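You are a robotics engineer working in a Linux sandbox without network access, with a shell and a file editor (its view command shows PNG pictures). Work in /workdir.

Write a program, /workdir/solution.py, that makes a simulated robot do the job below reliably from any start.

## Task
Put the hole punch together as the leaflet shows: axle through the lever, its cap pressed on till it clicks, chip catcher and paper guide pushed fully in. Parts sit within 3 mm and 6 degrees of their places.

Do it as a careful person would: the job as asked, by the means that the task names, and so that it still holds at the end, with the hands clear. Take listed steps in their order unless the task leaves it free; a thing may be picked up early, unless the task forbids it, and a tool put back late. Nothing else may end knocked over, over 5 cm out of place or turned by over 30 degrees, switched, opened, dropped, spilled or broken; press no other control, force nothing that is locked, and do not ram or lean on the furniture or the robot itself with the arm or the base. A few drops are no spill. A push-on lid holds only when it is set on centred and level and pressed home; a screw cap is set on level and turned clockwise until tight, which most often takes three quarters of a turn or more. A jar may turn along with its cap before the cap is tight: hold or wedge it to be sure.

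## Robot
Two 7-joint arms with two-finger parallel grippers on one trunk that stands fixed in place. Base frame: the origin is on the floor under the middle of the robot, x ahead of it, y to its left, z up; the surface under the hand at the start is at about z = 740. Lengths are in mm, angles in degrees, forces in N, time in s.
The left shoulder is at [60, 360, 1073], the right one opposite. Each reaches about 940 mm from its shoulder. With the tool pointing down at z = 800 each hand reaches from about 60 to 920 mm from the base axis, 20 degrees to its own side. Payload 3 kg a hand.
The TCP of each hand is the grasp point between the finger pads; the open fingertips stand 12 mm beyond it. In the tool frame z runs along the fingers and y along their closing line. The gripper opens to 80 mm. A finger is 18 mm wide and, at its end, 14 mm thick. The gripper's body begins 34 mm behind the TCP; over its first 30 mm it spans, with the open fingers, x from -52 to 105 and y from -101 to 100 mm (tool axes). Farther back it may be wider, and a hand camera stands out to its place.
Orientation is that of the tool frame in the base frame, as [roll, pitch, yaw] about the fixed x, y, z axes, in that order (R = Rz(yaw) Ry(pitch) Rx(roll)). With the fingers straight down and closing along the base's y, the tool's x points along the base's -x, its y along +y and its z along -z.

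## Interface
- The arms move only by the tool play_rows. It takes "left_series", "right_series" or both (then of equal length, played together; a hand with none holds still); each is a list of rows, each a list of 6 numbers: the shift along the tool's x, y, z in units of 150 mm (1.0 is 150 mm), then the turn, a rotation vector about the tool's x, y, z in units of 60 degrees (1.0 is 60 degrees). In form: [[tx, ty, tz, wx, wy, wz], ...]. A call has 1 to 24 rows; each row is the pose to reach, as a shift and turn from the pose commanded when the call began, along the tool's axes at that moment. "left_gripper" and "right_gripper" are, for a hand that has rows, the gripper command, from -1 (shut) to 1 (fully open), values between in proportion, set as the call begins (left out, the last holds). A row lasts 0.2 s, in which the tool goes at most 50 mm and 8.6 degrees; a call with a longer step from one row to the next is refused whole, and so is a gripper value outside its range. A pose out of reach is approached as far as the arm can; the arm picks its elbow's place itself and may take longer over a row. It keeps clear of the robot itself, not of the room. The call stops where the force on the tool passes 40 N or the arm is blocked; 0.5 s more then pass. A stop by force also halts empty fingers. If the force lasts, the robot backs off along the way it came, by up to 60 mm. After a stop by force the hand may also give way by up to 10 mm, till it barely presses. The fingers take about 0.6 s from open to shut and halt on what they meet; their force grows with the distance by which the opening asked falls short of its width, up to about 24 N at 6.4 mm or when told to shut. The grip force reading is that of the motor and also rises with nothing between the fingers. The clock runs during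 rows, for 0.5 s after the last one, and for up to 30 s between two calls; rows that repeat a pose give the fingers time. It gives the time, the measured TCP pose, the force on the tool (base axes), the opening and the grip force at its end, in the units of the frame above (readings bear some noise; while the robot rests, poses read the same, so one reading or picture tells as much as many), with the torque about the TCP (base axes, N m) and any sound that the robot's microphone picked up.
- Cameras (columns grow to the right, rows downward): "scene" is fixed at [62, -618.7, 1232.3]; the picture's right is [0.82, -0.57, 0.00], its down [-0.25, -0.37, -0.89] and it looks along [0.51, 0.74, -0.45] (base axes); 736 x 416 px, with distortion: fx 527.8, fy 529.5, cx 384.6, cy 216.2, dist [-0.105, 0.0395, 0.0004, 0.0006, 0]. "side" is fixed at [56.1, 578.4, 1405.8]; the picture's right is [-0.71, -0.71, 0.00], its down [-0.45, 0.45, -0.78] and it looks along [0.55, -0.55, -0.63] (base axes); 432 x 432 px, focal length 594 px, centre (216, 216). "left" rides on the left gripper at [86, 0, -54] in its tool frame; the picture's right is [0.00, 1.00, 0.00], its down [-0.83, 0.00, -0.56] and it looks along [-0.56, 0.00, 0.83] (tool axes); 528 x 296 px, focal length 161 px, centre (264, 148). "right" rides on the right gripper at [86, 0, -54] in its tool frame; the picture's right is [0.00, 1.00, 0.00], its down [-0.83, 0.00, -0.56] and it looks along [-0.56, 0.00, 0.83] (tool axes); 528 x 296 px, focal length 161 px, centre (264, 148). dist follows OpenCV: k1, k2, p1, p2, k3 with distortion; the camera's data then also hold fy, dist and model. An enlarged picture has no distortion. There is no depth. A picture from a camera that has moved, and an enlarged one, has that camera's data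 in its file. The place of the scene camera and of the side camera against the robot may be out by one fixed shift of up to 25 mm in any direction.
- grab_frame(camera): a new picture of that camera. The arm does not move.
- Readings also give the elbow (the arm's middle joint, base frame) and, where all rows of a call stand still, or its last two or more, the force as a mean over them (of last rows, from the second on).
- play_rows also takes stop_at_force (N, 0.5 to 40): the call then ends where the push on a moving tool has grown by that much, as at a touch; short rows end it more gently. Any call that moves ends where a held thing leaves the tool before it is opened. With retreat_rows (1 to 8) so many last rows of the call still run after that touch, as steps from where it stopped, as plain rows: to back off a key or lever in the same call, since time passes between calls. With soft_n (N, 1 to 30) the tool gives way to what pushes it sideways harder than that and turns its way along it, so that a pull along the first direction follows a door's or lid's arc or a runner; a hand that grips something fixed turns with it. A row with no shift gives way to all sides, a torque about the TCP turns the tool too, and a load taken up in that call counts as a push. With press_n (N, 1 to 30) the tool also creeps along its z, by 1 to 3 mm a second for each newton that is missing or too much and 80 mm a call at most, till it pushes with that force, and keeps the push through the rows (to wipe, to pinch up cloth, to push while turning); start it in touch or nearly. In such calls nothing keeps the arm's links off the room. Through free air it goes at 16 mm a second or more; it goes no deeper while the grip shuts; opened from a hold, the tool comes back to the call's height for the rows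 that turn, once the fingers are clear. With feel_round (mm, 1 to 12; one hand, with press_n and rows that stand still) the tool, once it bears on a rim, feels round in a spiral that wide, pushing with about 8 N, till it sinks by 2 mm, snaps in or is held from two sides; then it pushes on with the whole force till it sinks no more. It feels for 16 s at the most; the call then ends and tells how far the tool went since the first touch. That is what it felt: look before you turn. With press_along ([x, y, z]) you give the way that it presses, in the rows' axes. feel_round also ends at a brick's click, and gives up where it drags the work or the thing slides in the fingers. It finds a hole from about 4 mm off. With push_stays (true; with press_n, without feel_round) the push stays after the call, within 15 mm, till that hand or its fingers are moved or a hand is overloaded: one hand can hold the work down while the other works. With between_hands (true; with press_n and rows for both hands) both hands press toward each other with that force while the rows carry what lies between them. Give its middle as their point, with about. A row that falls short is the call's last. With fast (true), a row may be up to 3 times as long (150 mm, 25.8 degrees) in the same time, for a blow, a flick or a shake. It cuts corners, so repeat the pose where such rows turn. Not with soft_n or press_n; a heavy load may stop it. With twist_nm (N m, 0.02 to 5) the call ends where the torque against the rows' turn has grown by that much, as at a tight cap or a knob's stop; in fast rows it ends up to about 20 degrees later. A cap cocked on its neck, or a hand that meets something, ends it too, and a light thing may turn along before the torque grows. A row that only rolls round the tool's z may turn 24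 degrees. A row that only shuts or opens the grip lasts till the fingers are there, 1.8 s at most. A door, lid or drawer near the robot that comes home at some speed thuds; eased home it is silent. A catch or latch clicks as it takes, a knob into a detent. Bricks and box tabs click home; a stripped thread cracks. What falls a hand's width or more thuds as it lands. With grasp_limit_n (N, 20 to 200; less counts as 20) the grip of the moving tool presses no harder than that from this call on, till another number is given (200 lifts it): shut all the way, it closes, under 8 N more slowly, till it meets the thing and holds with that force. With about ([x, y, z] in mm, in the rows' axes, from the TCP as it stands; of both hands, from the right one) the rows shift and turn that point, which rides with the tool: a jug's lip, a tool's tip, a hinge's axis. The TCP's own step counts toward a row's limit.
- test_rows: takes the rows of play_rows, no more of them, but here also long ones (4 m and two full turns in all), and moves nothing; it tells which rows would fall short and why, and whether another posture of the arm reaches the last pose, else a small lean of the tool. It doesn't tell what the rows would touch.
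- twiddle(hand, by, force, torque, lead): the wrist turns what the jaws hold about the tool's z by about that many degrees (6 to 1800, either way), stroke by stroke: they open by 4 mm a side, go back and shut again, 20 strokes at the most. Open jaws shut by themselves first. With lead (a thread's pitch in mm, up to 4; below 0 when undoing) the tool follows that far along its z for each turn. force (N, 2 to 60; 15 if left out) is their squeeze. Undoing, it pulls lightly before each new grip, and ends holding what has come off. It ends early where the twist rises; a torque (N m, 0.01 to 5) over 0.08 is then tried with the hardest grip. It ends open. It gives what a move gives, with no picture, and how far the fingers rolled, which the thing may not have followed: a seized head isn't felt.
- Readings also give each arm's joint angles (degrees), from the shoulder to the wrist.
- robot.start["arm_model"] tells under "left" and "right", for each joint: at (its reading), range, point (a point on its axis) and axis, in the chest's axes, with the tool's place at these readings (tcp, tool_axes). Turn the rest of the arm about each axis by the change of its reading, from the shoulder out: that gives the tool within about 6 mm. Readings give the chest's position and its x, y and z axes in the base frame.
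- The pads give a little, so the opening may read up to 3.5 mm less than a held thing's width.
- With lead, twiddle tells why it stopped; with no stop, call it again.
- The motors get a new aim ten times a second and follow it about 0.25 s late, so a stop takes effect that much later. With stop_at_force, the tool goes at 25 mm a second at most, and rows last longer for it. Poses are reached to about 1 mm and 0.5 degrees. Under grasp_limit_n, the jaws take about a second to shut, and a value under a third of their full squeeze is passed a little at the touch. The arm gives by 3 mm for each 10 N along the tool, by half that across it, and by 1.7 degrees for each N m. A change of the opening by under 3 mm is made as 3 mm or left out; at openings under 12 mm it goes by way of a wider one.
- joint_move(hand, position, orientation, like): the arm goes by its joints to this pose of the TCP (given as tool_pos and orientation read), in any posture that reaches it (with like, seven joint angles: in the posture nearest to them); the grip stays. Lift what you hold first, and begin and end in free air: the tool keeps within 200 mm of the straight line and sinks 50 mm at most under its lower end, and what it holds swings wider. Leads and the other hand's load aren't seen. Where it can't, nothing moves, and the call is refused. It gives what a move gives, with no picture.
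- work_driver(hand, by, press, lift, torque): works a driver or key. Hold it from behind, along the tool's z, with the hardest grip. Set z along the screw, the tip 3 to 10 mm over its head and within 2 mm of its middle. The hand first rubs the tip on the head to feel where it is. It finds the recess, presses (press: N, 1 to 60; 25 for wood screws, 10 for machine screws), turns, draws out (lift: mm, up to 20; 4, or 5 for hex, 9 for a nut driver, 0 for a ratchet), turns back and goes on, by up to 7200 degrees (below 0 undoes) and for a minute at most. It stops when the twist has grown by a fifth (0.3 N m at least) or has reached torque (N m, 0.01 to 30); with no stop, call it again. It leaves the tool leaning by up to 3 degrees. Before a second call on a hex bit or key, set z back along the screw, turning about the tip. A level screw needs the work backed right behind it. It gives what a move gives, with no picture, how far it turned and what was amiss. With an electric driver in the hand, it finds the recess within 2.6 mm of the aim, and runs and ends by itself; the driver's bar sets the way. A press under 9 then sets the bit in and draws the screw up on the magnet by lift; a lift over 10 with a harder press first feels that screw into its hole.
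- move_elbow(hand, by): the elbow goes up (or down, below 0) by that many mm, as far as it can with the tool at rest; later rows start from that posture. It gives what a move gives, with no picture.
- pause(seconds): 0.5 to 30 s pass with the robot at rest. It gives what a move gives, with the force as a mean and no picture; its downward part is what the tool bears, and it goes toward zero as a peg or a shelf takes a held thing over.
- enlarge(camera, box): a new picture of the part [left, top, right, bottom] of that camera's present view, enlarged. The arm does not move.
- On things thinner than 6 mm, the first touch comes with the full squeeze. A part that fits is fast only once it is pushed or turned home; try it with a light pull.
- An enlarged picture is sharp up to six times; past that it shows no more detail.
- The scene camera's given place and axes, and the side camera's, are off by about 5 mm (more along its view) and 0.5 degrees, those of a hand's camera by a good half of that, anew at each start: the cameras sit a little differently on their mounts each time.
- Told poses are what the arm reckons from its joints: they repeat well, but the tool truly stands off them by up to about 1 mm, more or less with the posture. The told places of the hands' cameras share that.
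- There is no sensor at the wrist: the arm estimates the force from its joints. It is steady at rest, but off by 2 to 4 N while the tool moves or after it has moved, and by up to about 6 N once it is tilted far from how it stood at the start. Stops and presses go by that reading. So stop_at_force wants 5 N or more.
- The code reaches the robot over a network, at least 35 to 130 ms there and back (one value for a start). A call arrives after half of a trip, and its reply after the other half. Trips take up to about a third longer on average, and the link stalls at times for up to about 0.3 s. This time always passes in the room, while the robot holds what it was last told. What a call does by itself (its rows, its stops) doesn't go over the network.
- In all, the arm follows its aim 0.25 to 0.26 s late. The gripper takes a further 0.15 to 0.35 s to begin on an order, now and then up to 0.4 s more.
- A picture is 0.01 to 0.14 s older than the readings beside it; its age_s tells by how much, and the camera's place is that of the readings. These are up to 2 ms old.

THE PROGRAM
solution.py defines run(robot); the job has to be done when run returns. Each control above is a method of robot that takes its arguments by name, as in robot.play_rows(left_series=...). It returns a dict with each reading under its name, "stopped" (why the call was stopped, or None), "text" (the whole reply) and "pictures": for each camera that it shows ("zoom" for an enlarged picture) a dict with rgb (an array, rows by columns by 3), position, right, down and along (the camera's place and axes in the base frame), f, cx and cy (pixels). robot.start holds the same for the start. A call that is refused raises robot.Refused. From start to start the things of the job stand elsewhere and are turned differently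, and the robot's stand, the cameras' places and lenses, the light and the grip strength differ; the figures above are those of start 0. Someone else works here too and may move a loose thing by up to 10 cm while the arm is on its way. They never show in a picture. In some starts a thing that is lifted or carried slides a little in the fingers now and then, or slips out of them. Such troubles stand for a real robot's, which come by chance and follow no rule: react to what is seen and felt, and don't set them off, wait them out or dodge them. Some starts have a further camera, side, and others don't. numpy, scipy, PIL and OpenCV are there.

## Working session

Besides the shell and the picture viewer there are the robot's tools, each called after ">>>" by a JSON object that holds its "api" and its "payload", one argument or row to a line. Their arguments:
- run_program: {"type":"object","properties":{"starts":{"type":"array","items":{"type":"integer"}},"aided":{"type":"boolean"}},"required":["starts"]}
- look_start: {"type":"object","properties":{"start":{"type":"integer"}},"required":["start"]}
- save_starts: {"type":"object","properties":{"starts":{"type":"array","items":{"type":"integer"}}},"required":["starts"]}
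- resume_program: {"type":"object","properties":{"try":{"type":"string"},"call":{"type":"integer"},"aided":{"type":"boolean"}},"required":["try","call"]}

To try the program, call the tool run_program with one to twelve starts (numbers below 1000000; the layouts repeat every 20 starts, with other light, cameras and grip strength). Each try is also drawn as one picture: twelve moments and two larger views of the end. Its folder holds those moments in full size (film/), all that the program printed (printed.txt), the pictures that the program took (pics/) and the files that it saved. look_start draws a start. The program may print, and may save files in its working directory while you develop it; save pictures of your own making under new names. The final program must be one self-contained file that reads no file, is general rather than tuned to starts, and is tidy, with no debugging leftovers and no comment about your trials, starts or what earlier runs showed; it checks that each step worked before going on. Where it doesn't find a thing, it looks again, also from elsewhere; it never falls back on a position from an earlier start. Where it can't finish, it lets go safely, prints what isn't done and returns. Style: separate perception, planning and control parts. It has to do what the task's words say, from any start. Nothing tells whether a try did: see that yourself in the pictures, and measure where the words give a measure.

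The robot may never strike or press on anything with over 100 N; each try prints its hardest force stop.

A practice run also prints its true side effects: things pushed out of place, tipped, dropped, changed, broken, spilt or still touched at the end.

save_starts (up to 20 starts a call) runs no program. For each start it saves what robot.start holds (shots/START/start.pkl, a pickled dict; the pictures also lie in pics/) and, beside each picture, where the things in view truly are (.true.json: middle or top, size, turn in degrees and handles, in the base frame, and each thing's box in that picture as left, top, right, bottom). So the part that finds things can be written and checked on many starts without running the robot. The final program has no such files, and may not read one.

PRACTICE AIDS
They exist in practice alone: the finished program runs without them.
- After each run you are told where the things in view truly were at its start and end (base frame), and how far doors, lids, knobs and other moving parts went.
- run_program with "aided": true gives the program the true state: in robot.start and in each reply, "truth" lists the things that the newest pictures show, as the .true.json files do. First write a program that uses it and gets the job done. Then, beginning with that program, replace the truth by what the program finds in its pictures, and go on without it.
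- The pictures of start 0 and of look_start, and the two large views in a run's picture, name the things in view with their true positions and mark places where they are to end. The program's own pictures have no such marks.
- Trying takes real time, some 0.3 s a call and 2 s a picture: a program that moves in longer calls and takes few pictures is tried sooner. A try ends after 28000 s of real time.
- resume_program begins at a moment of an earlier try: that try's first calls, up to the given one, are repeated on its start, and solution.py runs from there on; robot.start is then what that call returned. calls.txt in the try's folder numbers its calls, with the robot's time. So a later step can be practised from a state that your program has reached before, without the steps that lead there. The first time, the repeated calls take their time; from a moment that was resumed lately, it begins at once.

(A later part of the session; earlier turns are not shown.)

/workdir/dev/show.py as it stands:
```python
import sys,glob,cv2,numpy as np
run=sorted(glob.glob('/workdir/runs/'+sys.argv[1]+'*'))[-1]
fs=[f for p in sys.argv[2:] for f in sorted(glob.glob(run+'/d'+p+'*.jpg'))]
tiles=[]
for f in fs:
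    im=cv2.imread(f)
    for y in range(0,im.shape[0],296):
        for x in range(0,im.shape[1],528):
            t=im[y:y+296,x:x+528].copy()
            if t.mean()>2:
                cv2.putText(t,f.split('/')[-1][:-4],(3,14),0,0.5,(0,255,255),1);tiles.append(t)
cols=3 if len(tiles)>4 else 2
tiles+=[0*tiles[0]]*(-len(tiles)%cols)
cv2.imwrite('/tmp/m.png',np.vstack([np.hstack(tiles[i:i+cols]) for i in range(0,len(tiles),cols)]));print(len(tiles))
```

>>> {"api": "run_program", "payload": {
  "starts": [123,138,154,128]
}}

```text
start 123: the program ran to its end; ended at 1385 s after 687 calls; force stops 0; side effects: none; picture: runs/025_start123/film.png
truly, at the start (base frame, mm): return spring middle [556.0, 14.0, 747.0], turned -90.0 degrees; punch pin middle [561.0, 152.0, 750.0], turned -80.0 degrees; return spring middle [594.0, 74.0, 758.0], turned 41.0 degrees; punch pin middle [538.0, -251.0, 746.0], turned 46.0 degrees; punch lever middle [733.0, 195.0, 760.0], turned -38.0 degrees; lever axle middle [804.0, -191.0, 766.0], turned -180.0 degrees; chip catcher middle [719.0, -376.0, 753.0], turned -25.0 degrees; paper guide middle [553.0, 252.0, 754.0], turned -112.0 degrees; axle cap middle [679.0, -269.0, 761.0], turned 146.0 degrees; teal t-shirt middle [662.0, 427.0, 784.0], its own corners (two of the hem, then the upper outer ends) [[670.0, 333.0, 743.0], [644.0, 437.0, 742.0], [791.0, 347.0, 752.0], [603.0, 358.0, 741.0]], the middle of its top edge [694.0, 537.0, 744.0], 12% lying open; punch kit board middle [700.0, -15.0, 754.0], turned -90.0 degrees; punch frame middle [730.0, -15.0, 795.0], turned -90.0 degrees
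truly, at the end (base frame, mm): return spring middle [745.0, 33.0, 803.0], turned 141.0 degrees; punch pin middle [746.0, 33.0, 798.0], turned 58.0 degrees; return spring middle [748.0, -47.0, 803.0], turned -84.0 degrees; punch pin middle [747.0, -46.0, 798.0], turned 138.0 degrees; punch lever middle [724.0, -8.0, 837.0], turned -89.0 degrees; lever axle middle [788.0, -8.0, 826.0], turned -179.0 degrees; chip catcher middle [747.0, -18.0, 765.0], turned -89.0 degrees; paper guide middle [688.0, 34.0, 766.0], turned -89.0 degrees; axle cap middle [787.0, 65.0, 826.0], turned -179.0 degrees; teal t-shirt middle [662.0, 427.0, 783.0], its own corners (two of the hem, then the upper outer ends) [[670.0, 333.0, 743.0], [644.0, 437.0, 742.0], [791.0, 347.0, 752.0], [603.0, 358.0, 741.0]], the middle of its top edge [694.0, 537.0, 744.0], 12% lying open
truly, parts that move: clipboard clip turns from 0 (shut) to 30 (open) degrees: -0 at the start, -0 to -0 on the way, -0 at the end
Setback: the catcher did not come up.

start 138: the program ran to its end; ended at 1364 s after 629 calls; force stops 0; side effects: none; picture: runs/025_start138/film.png
truly, at the start (base frame, mm): return spring middle [601.0, 115.0, 758.0], turned -173.0 degrees; punch pin middle [694.0, 76.0, 754.0], turned 171.0 degrees; return spring middle [776.0, -3.0, 758.0], turned 75.0 degrees; punch pin middle [496.0, -185.0, 746.0], turned -61.0 degrees; punch lever middle [685.0, 235.0, 760.0], turned -93.0 degrees; lever axle middle [754.0, -191.0, 766.0], turned -180.0 degrees; chip catcher middle [419.0, -68.0, 753.0], turned -71.0 degrees; paper guide middle [504.0, 271.0, 762.0], turned -171.0 degrees; axle cap middle [629.0, -269.0, 761.0], turned 146.0 degrees; teal t-shirt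 middle [612.0, 427.0, 784.0], its own corners (two of the hem, then the upper outer ends) [[620.0, 333.0, 743.0], [594.0, 437.0, 742.0], [741.0, 347.0, 752.0], [553.0, 358.0, 741.0]], the middle of its top edge [644.0, 537.0, 744.0], 12% lying open; punch frame middle [680.0, -15.0, 795.0], turned -90.0 degrees; punch kit board middle [650.0, -15.0, 754.0], turned -90.0 degrees; hole punch leaflet middle [903.0, 6.0, 873.0], turned -89.0 degrees
truly, at the end (base frame, mm): return spring middle [667.0, 26.0, 803.0], turned 24.0 degrees; punch pin middle [694.0, 76.0, 754.0], turned 171.0 degrees; return spring middle [776.0, -3.0, 758.0], turned 75.0 degrees; punch pin middle [496.0, -185.0, 746.0], turned -61.0 degrees; punch lever middle [685.0, 235.0, 760.0], turned -93.0 degrees; lever axle middle [754.0, -191.0, 766.0], turned -180.0 degrees; chip catcher middle [419.0, -68.0, 753.0], turned -71.0 degrees; paper guide middle [504.0, 271.0, 762.0], turned -171.0 degrees; axle cap middle [629.0, -269.0, 761.0], turned 146.0 degrees; teal t-shirt middle [612.0, 427.0, 784.0], its own corners (two of the hem, then the upper outer ends) [[620.0, 333.0, 743.0], [594.0, 437.0, 742.0], [741.0, 347.0, 752.0], [553.0, 358.0, 741.0]], the middle of its top edge [644.0, 537.0, 744.0], 12% lying open
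truly, parts that move: clipboard clip turns from 0 (shut) to 30 (open) degrees: -0 at the start, -0 to -0 on the way, -0 at the end
Setback: the spring cannot be gripped.
Setback: no spring is to be found.
Setback: the spring cannot be gripped.
Setback: no spring is to be found.
Not done: spring, pin, pin, lever, axle, cap, catcher, guide

start 154: the program ran to its end; ended at 1311 s after 689 calls; force stops 0; side effects: none; picture: runs/025_start154/film.png
truly, at the start (base frame, mm): return spring middle [547.0, 285.0, 758.0], turned -74.0 degrees; punch pin middle [500.0, 115.0, 772.0], turned -90.0 degrees; return spring middle [515.0, 206.0, 758.0], turned 39.0 degrees; punch pin middle [585.0, -87.0, 754.0], turned -80.0 degrees; punch lever middle [660.0, 336.0, 771.0], turned -180.0 degrees; lever axle middle [704.0, -42.0, 766.0], turned -180.0 degrees; chip catcher middle [564.0, -225.0, 753.0], turned 81.0 degrees; paper guide middle [486.0, 413.0, 762.0], turned -172.0 degrees; axle cap middle [579.0, -119.0, 761.0], turned 146.0 degrees; punch frame middle [630.0, 135.0, 795.0], turned -90.0 degrees; punch kit board middle [600.0, 135.0, 754.0], turned -90.0 degrees; teal t-shirt middle [562.0, 577.0, 784.0], its own corners (two of the hem, then the upper outer ends) [[570.0, 483.0, 743.0], [544.0, 587.0, 742.0], [691.0, 496.0, 752.0], [503.0, 508.0, 741.0]], the middle of its top edge [594.0, 687.0, 744.0], 12% lying open
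truly, at the end (base frame, mm): return spring middle [651.0, 101.0, 803.0], turned -138.0 degrees; punch pin middle [651.0, 101.0, 798.0], turned -160.0 degrees; return spring middle [647.0, 180.0, 803.0], turned 71.0 degrees; punch pin middle [647.0, 180.0, 798.0], turned 61.0 degrees; punch lever middle [627.0, 140.0, 837.0], turned -87.0 degrees; lever axle middle [691.0, 140.0, 826.0], turned -177.0 degrees; chip catcher middle [650.0, 129.0, 765.0], turned -87.0 degrees; paper guide middle [589.0, 179.0, 766.0], turned -87.0 degrees; axle cap middle [688.0, 213.0, 826.0], turned -178.0 degrees; teal t-shirt middle [562.0, 577.0, 784.0], its own corners (two of the hem, then the upper outer ends) [[570.0, 483.0, 743.0], [544.0, 587.0, 742.0], [691.0, 496.0, 752.0], [503.0, 508.0, 741.0]], the middle of its top edge [594.0, 687.0, 744.0], 12% lying open

start 128: the program ran to its end; ended at 1558 s after 782 calls; force stops 1, the hardest at 40 N; side effects: none; picture: runs/025_start128/film.png
truly, at the start (base frame, mm): return spring middle [660.0, 187.0, 758.0], turned -174.0 degrees; punch pin middle [468.0, 170.0, 751.0], turned 75.0 degrees; return spring middle [451.0, 234.0, 747.0], turned 92.0 degrees; punch pin middle [449.0, -99.0, 746.0], turned -54.0 degrees; punch lever middle [660.0, 287.0, 771.0], turned -180.0 degrees; lever axle middle [704.0, -91.0, 766.0], turned -180.0 degrees; chip catcher middle [374.0, -21.0, 753.0], turned -156.0 degrees; paper guide middle [520.0, 398.0, 754.0], turned 173.0 degrees; axle cap middle [579.0, -169.0, 761.0], turned 146.0 degrees; teal t-shirt middle [562.0, 527.0, 784.0], its own corners (two of the hem, then the upper outer ends) [[570.0, 433.0, 743.0], [544.0, 537.0, 742.0],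 [691.0, 447.0, 752.0], [503.0, 458.0, 741.0]], the middle of its top edge [594.0, 637.0, 744.0], 12% lying open; punch frame middle [630.0, 85.0, 795.0], turned -90.0 degrees; punch kit board middle [600.0, 85.0, 754.0], turned -90.0 degrees
truly, at the end (base frame, mm): return spring middle [650.0, 48.0, 803.0], turned -63.0 degrees; punch pin middle [650.0, 48.0, 798.0], turned 73.0 degrees; return spring middle [648.0, 127.0, 803.0], turned 141.0 degrees; punch pin middle [648.0, 128.0, 798.0], turned 121.0 degrees; punch lever middle [627.0, 87.0, 837.0], turned -88.0 degrees; lever axle middle [690.0, 86.0, 826.0], turned -178.0 degrees; chip catcher middle [649.0, 76.0, 765.0], turned -89.0 degrees; paper guide middle [589.0, 128.0, 766.0], turned -88.0 degrees; axle cap middle [688.0, 160.0, 826.0], turned -178.0 degrees; teal t-shirt middle [562.0, 527.0, 784.0], its own corners (two of the hem, then the upper outer ends) [[570.0, 433.0, 743.0], [544.0, 537.0, 742.0], [691.0, 447.0, 752.0], [503.0, 458.0, 741.0]], the middle of its top edge [594.0, 637.0, 744.0], 12% lying open
Setback: the fingers do not get down to the spring.
```

```bash
cd /workdir/dev; W=180 ./tf 025_start138 | grep -v "   text\|measure d\|  shut\|MISS\|straighten" | grep -v "search_at.*\[\]" | head -40; echo; W=200 ./tf 025_start123 470 530 | grep -v "   text\|MISS\|straighten"; echo;  W=220 ./tf 025_start128 | grep -B4 -A2 "SETBACK\|stopped: [^N]" | grep -v "   text\|measure\|^--" | head -70
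```

```text
[0|0] cwd /workdir/runs/025_start138 [577.9, 196.7, 1076.8]
[38|115] survey [680.15 -15.34 748.01 0. 0. -0.13] lever[685 235 759] 0.48 catcher[419 -68 753] 0.39 guide[502 271 762] 0.45 axle[755 -191 766] 0.31 pin[495 -185 746] 0.52 pin[693 
[45|147] inspect spring True [601.35 114.51 758.01] axis [0. 0. 1.] share 0.42
[45|152] plan spring left 0.6 [601 115 766] lean11@144 yaw-36 -> [695 25 811] lean11@-18 yaw162 g[18. 0. 0.] short 0
[53|165] shut left 13.9 26.9
[87|244] examine spring short 0.0 share 0.37 [0. 0. 0. 0. 0. 0.]
[106|300] survey [680.02 -15.12 748.01 0. 0. -0.16] lever[685 235 759] 0.46 catcher[417 -70 753] 0.37 guide[502 271 762] 0.43 axle[755 -192 766] 0.34 pin[495 -185 745] 0.52 pin[695
[113|332] inspect spring False [695.72 366.96 750.01] axis [0. 0. 1.] share 0.10
[119|347] SETBACK the spring is not on its seat
[119|347] examine spring short 0.0 share 0.14 [-1. 0.03 -0.03 -0. -0. -0.02]
[131|370] search_at [655.37 -4.69 769.01] [(array([690.18, -52.83, 802.61]), np.float64(0.36), 17)]
[137|385] inspect spring False [695.18 -52.86 799.13] axis [-0.01 1. -0.04] share 0.14
[149|404] search_at [790.47 9.4 748.01] [(array([776.14, -3.51, 758.]), np.float64(0.53), 27)]
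[155|417] inspect spring True [775.58 -2.86 758.01] axis [0. 0. 1.] share 0.39
[155|452] plan spring None
[163|483] shut right 34.9 27.0
[164|489] call right {'stop_at_force': 14} stopped: None [] [709.7 -15.5 816.] F [1.2 -3.3 2.] Fo [0.4 -0.4 -0.2] w 34.9
[165|491] make_room [651.8 -14.61 748.01 0. 0. -0.39]
[172|507] inspect spring True [775.53 -2.81 758.01] axis [0. 0. 1.] share 0.36
[172|562] plan spring None
[172|562] SETBACK the spring cannot be gripped
[192|645] survey [651.43 -15.16 748.01 0. 0. -0.29] lever[685 234 759] 0.46 catcher[416 -71 753] 0.37 guide[502 271 762] 0.41 axle[755 -191 766] 0.33 pin[495 -185 746] 0.52 pin[695
[198|674] examine spring short 0.0 share 0.41 [0. 0. 0. 0. 0. 0.]
[217|742] survey [651.74 -15.06 748.01 0. 0. -0.29] lever[685 235 759] 0.45 catcher[419 -67 753] 0.38 guide[502 270 762] 0.43 axle[755 -191 766] 0.32 pin[495 -185 746] 0.52 pin[693
[224|775] inspect spring False [695.79 367.33 750.01] axis [0. 0. 1.] share 0.10
[230|790] SETBACK the spring is not on its seat
[230|790] examine spring short 0.0 share 0.19 [-1.04 -0.02 -0.09 -0. 0.01 -0.01]
[258|845] search_at [627.15 -4.34 769.01] [(array([660.47, -52.78, 802.39]), np.float64(0.35), 16)]
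[264|859] inspect spring False [664.92 -56.03 802.61] axis [0. 0. 1.] share 0.20
[304|930] search_at [539.9 165.04 748.01] [(array([577.19, 295.94, 746.4]), np.float64(0.29), 4)]
[309|963] inspect spring False [564.61 298.69 746.86] axis [1. 0. 0.] share 0.07
[342|1049] search_at [540.22 345.04 748.01] [(array([660.62, 498.09, 749.74]), np.float64(0.35), 3)]
[347|1065] inspect spring False [659.73 510.07 746.86] axis [0.96 0.26 -0.] share 0.05
[377|1122] SETBACK no spring is to be found
[396|1186] survey [651.83 -14.72 748.01 0. 0. -0.3] lever[686 236 759] 0.49 catcher[418 -69 753] 0.38 guide[503 271 762] 0.43 axle[755 -191 766] 0.31 pin[495 -185 746] 0.49 pin[694
[403|1216] examine spring short 0.0 share 0.43 [0. 0. 0. 0. 0. 0.]
[409|1232] inspect spring True [775.99 -3.17 758.01] axis [0. 0. 1.] share 0.41
[409|1293] plan spring None
[409|1293] SETBACK the spring cannot be gripped
[429|1374] survey [651.65 -14.74 748.01 0. 0. -0.34] lever[685 235 759] 0.48 catcher[417 -70 753] 0.37 guide[502 272 762] 0.41 axle[755 -191 766] 0.31 pin[495 -185 746] 0.51 pin[69

[472|1130] examine cap short 0.1 share 0.45 [0.13 0. 0. 0. 0. 0.]
[477|1147] inspect catcher True [718.07 -375.65 752.39] axis [0.9 -0.43 0.] share 0.37
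[477|1151] plan catcher right 1.2 [770 -400 756] lean1@56 yaw155 -> [747 -122 768] lean0@91 yaw91 g[123. 0. 16.] short 45
[486|1168] shut right 30.4 30.8
[488|1170] call right {} stopped: stopped in row 5 ( [] [770.9 -400.6 785.6] F [0.3 -2.5 1.2] Fo [-1.4 -1.1 -1.4] w 0.0
[488|1170] SETBACK the catcher did not come up
[508|1210] survey [729.57 -6.67 747.87 0. 0. 0.81] catcher[721 -372 753] 0.41 guide[553 252 754] 0.42
[513|1231] examine cap short 0.2 share 0.46 [0.2 0. 0. 0. 0. 0.]
[518|1251] inspect catcher True [721.27 -372.53 752.32] axis [0.93 -0.38 0.] share 0.38
[518|1254] plan catcher right 1.3 [774 -394 756] lean1@63 yaw158 -> [747 -122 768] lean0@91 yaw91 g[123. 0. 16.] short 45
[525|1268] shut right 30.8 30.8

[83|247] MISS right [-0.5 -0.7 3. 0.45 0.1 0.09] [-1. -2.6 -0.4] q[29 32 15 104 -50 43 98] d[23 -14 8] gap 182
[87|256] examine spring short 0.0 share 0.40 [0. 0. 0. 0. 0. 0.]
[95|275] inspect spring True [449.74 233.76 746.7] axis [1. -0. 0.] share 0.37
[95|278] plan spring right 2.2 [456 234 756] lean22@180 yaw180 -> [637 128 808] lean68@-18 yaw162 g[16. 0. 9.] short 0
[103|295] call right {'stop_at_force': 8} stopped: stopped in row 5 ( [] [455.7 234.2 762.8] F [0.9 0.8 2.6] Fo [1.4 0.9 -0.9] w 26.0
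[103|295] SETBACK the fingers do not get down to the spring
[124|361] survey [630.59 85.2 747.85 0. 0. -0.05] lever[604 305 762] 0.54 catcher[375 -22 753] 0.42 guide[519 398 754] 0.34 axle[706 -92 766] 0.33 pin[469 170 750] 0.50 pin[450 -100 746] 0.52 cap[579 -170 762] 0.47 sprin
[130|390] examine spring short 0.0 share 0.39 [0. 0. 0. 0. 0. 0.]
[138|407] inspect spring True [449.51 233.67 746.7] axis [1. 0.01 0.] share 0.36
[138|442] plan spring left 3.7 [447 233 761] lean42@-99 yaw65 -> PINCH w20.4 g[7.8 -0.32 14.52] STAGING
[147|473] shut left 19.0 38.2
[151|485] call left {'stop_at_force': 6} stopped: stopped in row 8 ( [] [522.9 -23.2 767.3] F [1.5 -0.6 0.6] Fo [1.1 0.5 0.5] w 18.8
[161|508] inspect spring True [531.75 -28.27 754.71] axis [0.24 0.97 -0.] share 0.41
[161|511] plan spring right 3.6 [530 -34 764] lean22@76 yaw76 -> [636 128 808] lean68@-18 yaw162 g[16. 0. 9.] short 0
[328|870] shut left 33.8 38.1
[376|951] call left {'stop_at_force': 8} stopped: stopped in row 2 ( [] [620.8 85.2 841.9] F [2.1 0.6 0.7] Fo [1.9 1.7 1.2] w 33.8
[376|951] NOT IN
[492|1190] touch left [687 164 830] lean40@-89 yaw-89 [1. -0.5 -0.5] q[2 38 9 105 54 43 -122] d[-6 4 -2] gap 189
[493|1197] call right {'stop_at_force': 17} stopped: None [] [689.3 9.9 832.2] F [1.1 -0.7 0.8] Fo [2. 0. -0.6] w 17.0
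[494|1210] call right {'stop_at_force': 18} stopped: stopped in row 22 [] [689.4 14.8 831.7] F [1.9 -2.5 0.6] Fo [-0.1 0.8 -1.] w 17.0
[502|1234] examine axle short 0.0 share 0.37 [0.01 -0. 0. 0. 0. 0.]
[507|1248] inspect cap True [579.34 -169.12 761.17] axis [0. -1. -0.01] share 0.37
[541|1327] shut right 0.0 29.2
[545|1335] touch right [689 -5 834] lean30@91 yaw91 [0.5 0.4 1.2] q[1 48 29 95 14 31 -83] d[13 -16 9] gap 106
[546|1338] call left {'stop_at_force': 17} stopped: None [] [687.1 165.6 834.5] F [1.4 0.4 -0.9] Fo [0.4 0.3 1.2] w 16.8
[547|1350] call left {'stop_at_force': 30} stopped: None ['heard: snap'] [688.4 160.4 835.] F [-2.2 28.4 1.6] Fo [-2.8 -28. 2.4] w 16.5
[549|1354] call left {'left_gripper': -0.32999999999999996} stopped: stopped in row 1 ( [] [688.4 157.9 835.1] F [2.1 -0.2 -0.1] Fo [1.8 -1.7 0.7] w 26.5
[556|1377] examine cap short 0.1 share 0.47 [0.06 0. 0. 0. 0. 0.]
[563|1397] inspect catcher True [375.81 -22.79 753.27] axis [-0.92 -0.38 -0.01] share 0.37
[579|1442] call left {} stopped: None ['left hand out of reach, approached as far as the arm can: row 17 (row 17: the arm would meet the other arm; short by 4.0 mm and 3.0 degrees)'] [565.8 56.5 953.8] F [2.3 -0.2 -0.8] 
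[579|1442] MISS left [-8.11 6.07 7.39 2.68 1.73 -7.21] [2.3 -0.2 -0.8] q[6 12 25 126 -9 31 24] d[18 -7 5] gap 52
[594|1478] call right {'stop_at_force': 8} stopped: stopped in row 5 ( [] [651.9 -91.8 769.] F [0.6 0.1 0.8] Fo [1.3 -0.6 -0.1] w 30.5
[594|1478] NOT IN
[601|1502] call left {} stopped: None ['left hand out of reach, approached as far as the arm can: row 17 (row 17: the arm would meet the other arm; short by 15.0 mm and 6.0 degrees)'] [534.4 34.2 942.2] F [2.3 -1.5 -0.9]
[601|1502] MISS left [-39.59 12.12 2.97 4.47 8.89 -12.96] [2.3 -1.5 -0.9] q[22 10 12 134 -25 19 67] d[7 -3 2] gap 50
[618|1545] call right {'stop_at_force': 8} stopped: stopped in row 5 ( [] [652.8 -93.9 768.6] F [-0.9 -0.6 1.3] Fo [1.4 -0.6 0.1] w 30.5
[618|1545] NOT IN
[625|1568] call left {} stopped: None ['left hand out of reach, approached as far as the arm can: row 15 (row 15: the arm would meet the other arm; short by 13.0 mm and 6.0 degrees)'] [544.7 36.7 925.6] F [1.7 -1.2 0.3] 
[676|1732] touch left [638 163 764] lean50@-88 yaw92 [0.8 0.9 -1.3] q[4 43 5 109 74 48 38] d[-9 6 -2] gap 564
[677|1734] shut right 0.0 29.8
[682|1742] touch right [653 -52 770] lean40@92 yaw-88 [1.5 1.2 1.2] q[6 47 19 102 53 32 59] d[2 -2 1] gap 127
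[683|1745] call right {'stop_at_force': 17} stopped: None [] [651.9 -11.6 770.4] F [0.6 -0.3 0.9] Fo [0.3 0.6 -1.7] w 0.0
[684|1756] call right {'stop_at_force': 27} stopped: stopped in row 24 [] [653.2 -5. 770.8] F [0.2 -2.4 2.4] Fo [0.7 1.4 2.] w 0.0
[693|1777] examine catcher short 0.7 share 0.43 [0.7 0. 0. 0. 0. 0.]
[699|1792] inspect guide True [519.05 398.02 753.72] axis [0.99 -0.13 0.] share 0.32
[767|1975] touch right [591 8 768] lean40@92 yaw-88 [1.6 1.7 0.9] q[24 43 8 107 72 31 53] d[-14 10 -4] gap 166
[768|1980] call left {'stop_at_force': 17} stopped: None [] [587.1 200.4 772.] F [1.2 -0.9 -2.1] Fo [1.4 2.4 0.8] w 21.5
[769|1994] call left {'stop_at_force': 27} stopped: stopped in row 24 [] [587.9 193. 772.4] F [1.5 -0.1 -0.7] Fo [0.9 0.1 2.1] w 21.5
[780|2014] examine guide short -1.1 share 0.44 [-1.15 0. 0. 0. 0. 0.]
[781|2017] straighten left q[31 -28 -34 136 -21 84 -18] d[-36 -14 14] gap 620
```

```bash
cd /workdir/dev; ls ../runs/025_start128 | grep -v "^[dvpc][0-9]"; sed -n 546,552p ../runs/025_start128/calls.txt | cut -c1-400; grep "^\[54[6-9]\|^\[55[01]" ../runs/025_start128/trace.txt | cut -c1-400;  grep -n "^\[54[0-9]\|^\[55[01]" ../runs/023_start119/trace.txt | head -0; grep -h -A3 "snap" ../runs/02[345]*/trace.txt | grep "call\|text" | sed 's/  */ /g' | cut -c1-200; python3 show.py 025_start128 095 138
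```

```text
calls.txt
film
film.png
pics
printed.txt
solution.py
trace.txt
546 1061.2 s play_rows
547 1066.7 s play_rows
548 1067.7 s play_rows
549 1068.8 s play_rows
550 1070.6 s play_rows
551 1071.8 s play_rows
552 1076.7 s play_rows
[546|1338]   call left {'stop_at_force': 17} stopped: None [] [687.1 165.6 834.5] F [ 1.4  0.4 -0.9] Fo [0.4 0.3 1.2] w 16.8
[547|1350]   call left {'stop_at_force': 30} stopped: None ['heard: snap'] [688.4 160.4 835. ] F [-2.2 28.4  1.6] Fo [ -2.8 -28.    2.4] w 16.5
[549|1354]   call left {'left_gripper': -0.32999999999999996} stopped: stopped in row 1 ( [] [688.4 157.9 835.1] F [ 2.1 -0.2 -0.1] Fo [ 1.8 -1.7  0.7] w 26.5
[447|1108] call left {'stop_at_force': 30} stopped: None ['heard: snap'] [740.3 101.6 834.6] F [-6.3 22.1 1.7] Fo [ -3.1 -26.7 2.1] w 16.8
[488|1146] call left {'stop_at_force': 30} stopped: None ['heard: snap'] [790.5 115.8 835.2] F [-4.2 26.2 1.1] Fo [ -3.3 -26.7 2.1] w 16.6
[489|1149] call left {'left_gripper': -0.32999999999999996} stopped: stopped in row 1 ( [] [790.9 113.5 835.1] F [-0.2 0.7 -0.8] Fo [-0.3 -0.4 -0.8] w 26.5
[496|1173] call left {'hand': 'left', 'by': 300} stopped: None ['left hand out of reach, approached as far as the arm can: row 1'] [782. 119.6 942.8] F [-0.8 -0.2 -1.1] Fo [-0.5 1.5 -0.1] w 23.5
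[441|1094] call left {'stop_at_force': 30} stopped: stopped in row 24 ['heard: snap'] [688.2 106. 833.5] F [-1.3 4.2 1. ] Fo [-3.6 0.8 0.3] w 16.9
[476|1175] call left {'stop_at_force': 30} stopped: None ['heard: snap'] [737.9 108.1 834.9] F [-4.5 22. 5. ] Fo [ -0.2 -27.9 1.2] w 16.8
[469|1129] call left {'stop_at_force': 30} stopped: stopped in row 24 ['heard: snap'] [788.9 56.6 829.9] F [-2.4 0.5 1.5] Fo [ 0.6 -3. 1.4] w 16.4
[498|1303] call left {'stop_at_force': 30} stopped: None ['heard: snap'] [688.7 207. 833.6] F [-4.2 28.5 5.2] Fo [ -2.7 -29.6 1. ] w 16.7
[505|1327] call left {'hand': 'left', 'by': 300} stopped: None ['left hand out of reach, approached as far as the arm can: row 1'] [681.5 216.3 943.8] F [0.2 0.2 0.7] Fo [-0.8 0.6 0.8] w 26.6
[463|1101] call left {'stop_at_force': 30} stopped: None ['heard: snap'] [790.4 55.3 830.4] F [-6.9 27.8 5.2] Fo [ -3.8 -25.8 2.1] w 16.8
[547|1350] call left {'stop_at_force': 30} stopped: None ['heard: snap'] [688.4 160.4 835. ] F [-2.2 28.4 1.6] Fo [ -2.8 -28. 2.4] w 16.5
[549|1354] call left {'left_gripper': -0.32999999999999996} stopped: stopped in row 1 ( [] [688.4 157.9 835.1] F [ 2.1 -0.2 -0.1] Fo [ 1.8 -1.7 0.7] w 26.5
[475|1083] call left {'stop_at_force': 30} stopped: None ['heard: snap'] [688.3 212.3 833.9] F [-2.6 29.7 -0.3] Fo [ -5.6 -32.2 1.6] w 16.5
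4
```

View /tmp/m.png

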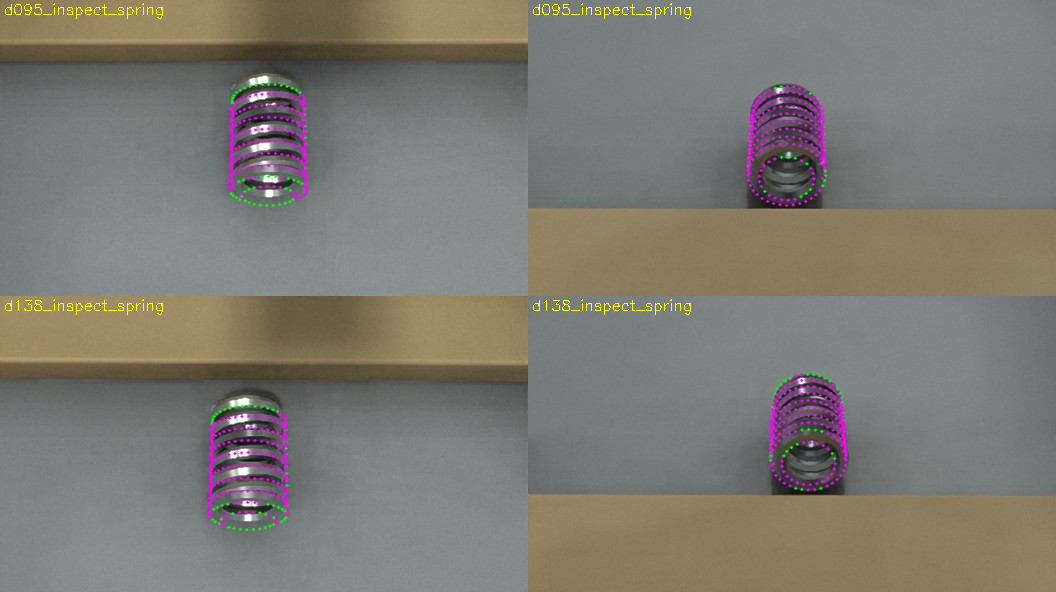

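```bash
cd /workdir; wc -l dev/src/*.py; ls; ls dev
```

```text
   107 dev/src/00_geometry.py
   150 dev/src/10_shapes.py
   170 dev/src/12_parts.py
   385 dev/src/20_edges.py
    58 dev/src/21_camera.py
   123 dev/src/22_scene.py
   337 dev/src/24_search.py
    85 dev/src/30_kinematics.py
    90 dev/src/32_clearance.py
   266 dev/src/34_grasps.py
   112 dev/src/36_routes.py
   155 dev/src/40_arm.py
   173 dev/src/50_cell.py
   383 dev/src/60_job.py
  2594 total
dev
dump.py
pics
runs
shots
solution.py
start0
base0.py
build.py
cam.py
cmp.py
dbg.py
dimfit.py
ed.py
goodsprings.pkl
ld.py
lib.py
mk.py
mkdata.py
mock.py
mont.py
p1.py
p2.py
parts_dev.py
rs.py
scene22.pkl
scene23.pkl
scene25.pkl
scene26.pkl
scene32.pkl
scene34.pkl
scene35.pkl
scene36.pkl
scene37.pkl
scene38.pkl
show.py
src
src_bak1
src_bak2
src_bak3
src_bak4
src_bak5
src_bak6
src_bak7
src_bak8
survey.pkl
t1.py
t10.py
t11.py
t12.py
t13.py
t14.py
t15.py
t2.py
t20.py
t21.py
t22.py
t23.py
t24.py
t25.py
t26.py
t3.py
t30.py
t31.py
t32.py
t33.py
t34.py
t35.py
t36.py
t37.py
t38.py
t39.py
t4.py
t40.py
t41.py
t42.py
t43.py
t44.py
t45.py
t46.py
t5.py
t6.py
t7.py
t8.py
t9.py
tf
tr.py
```

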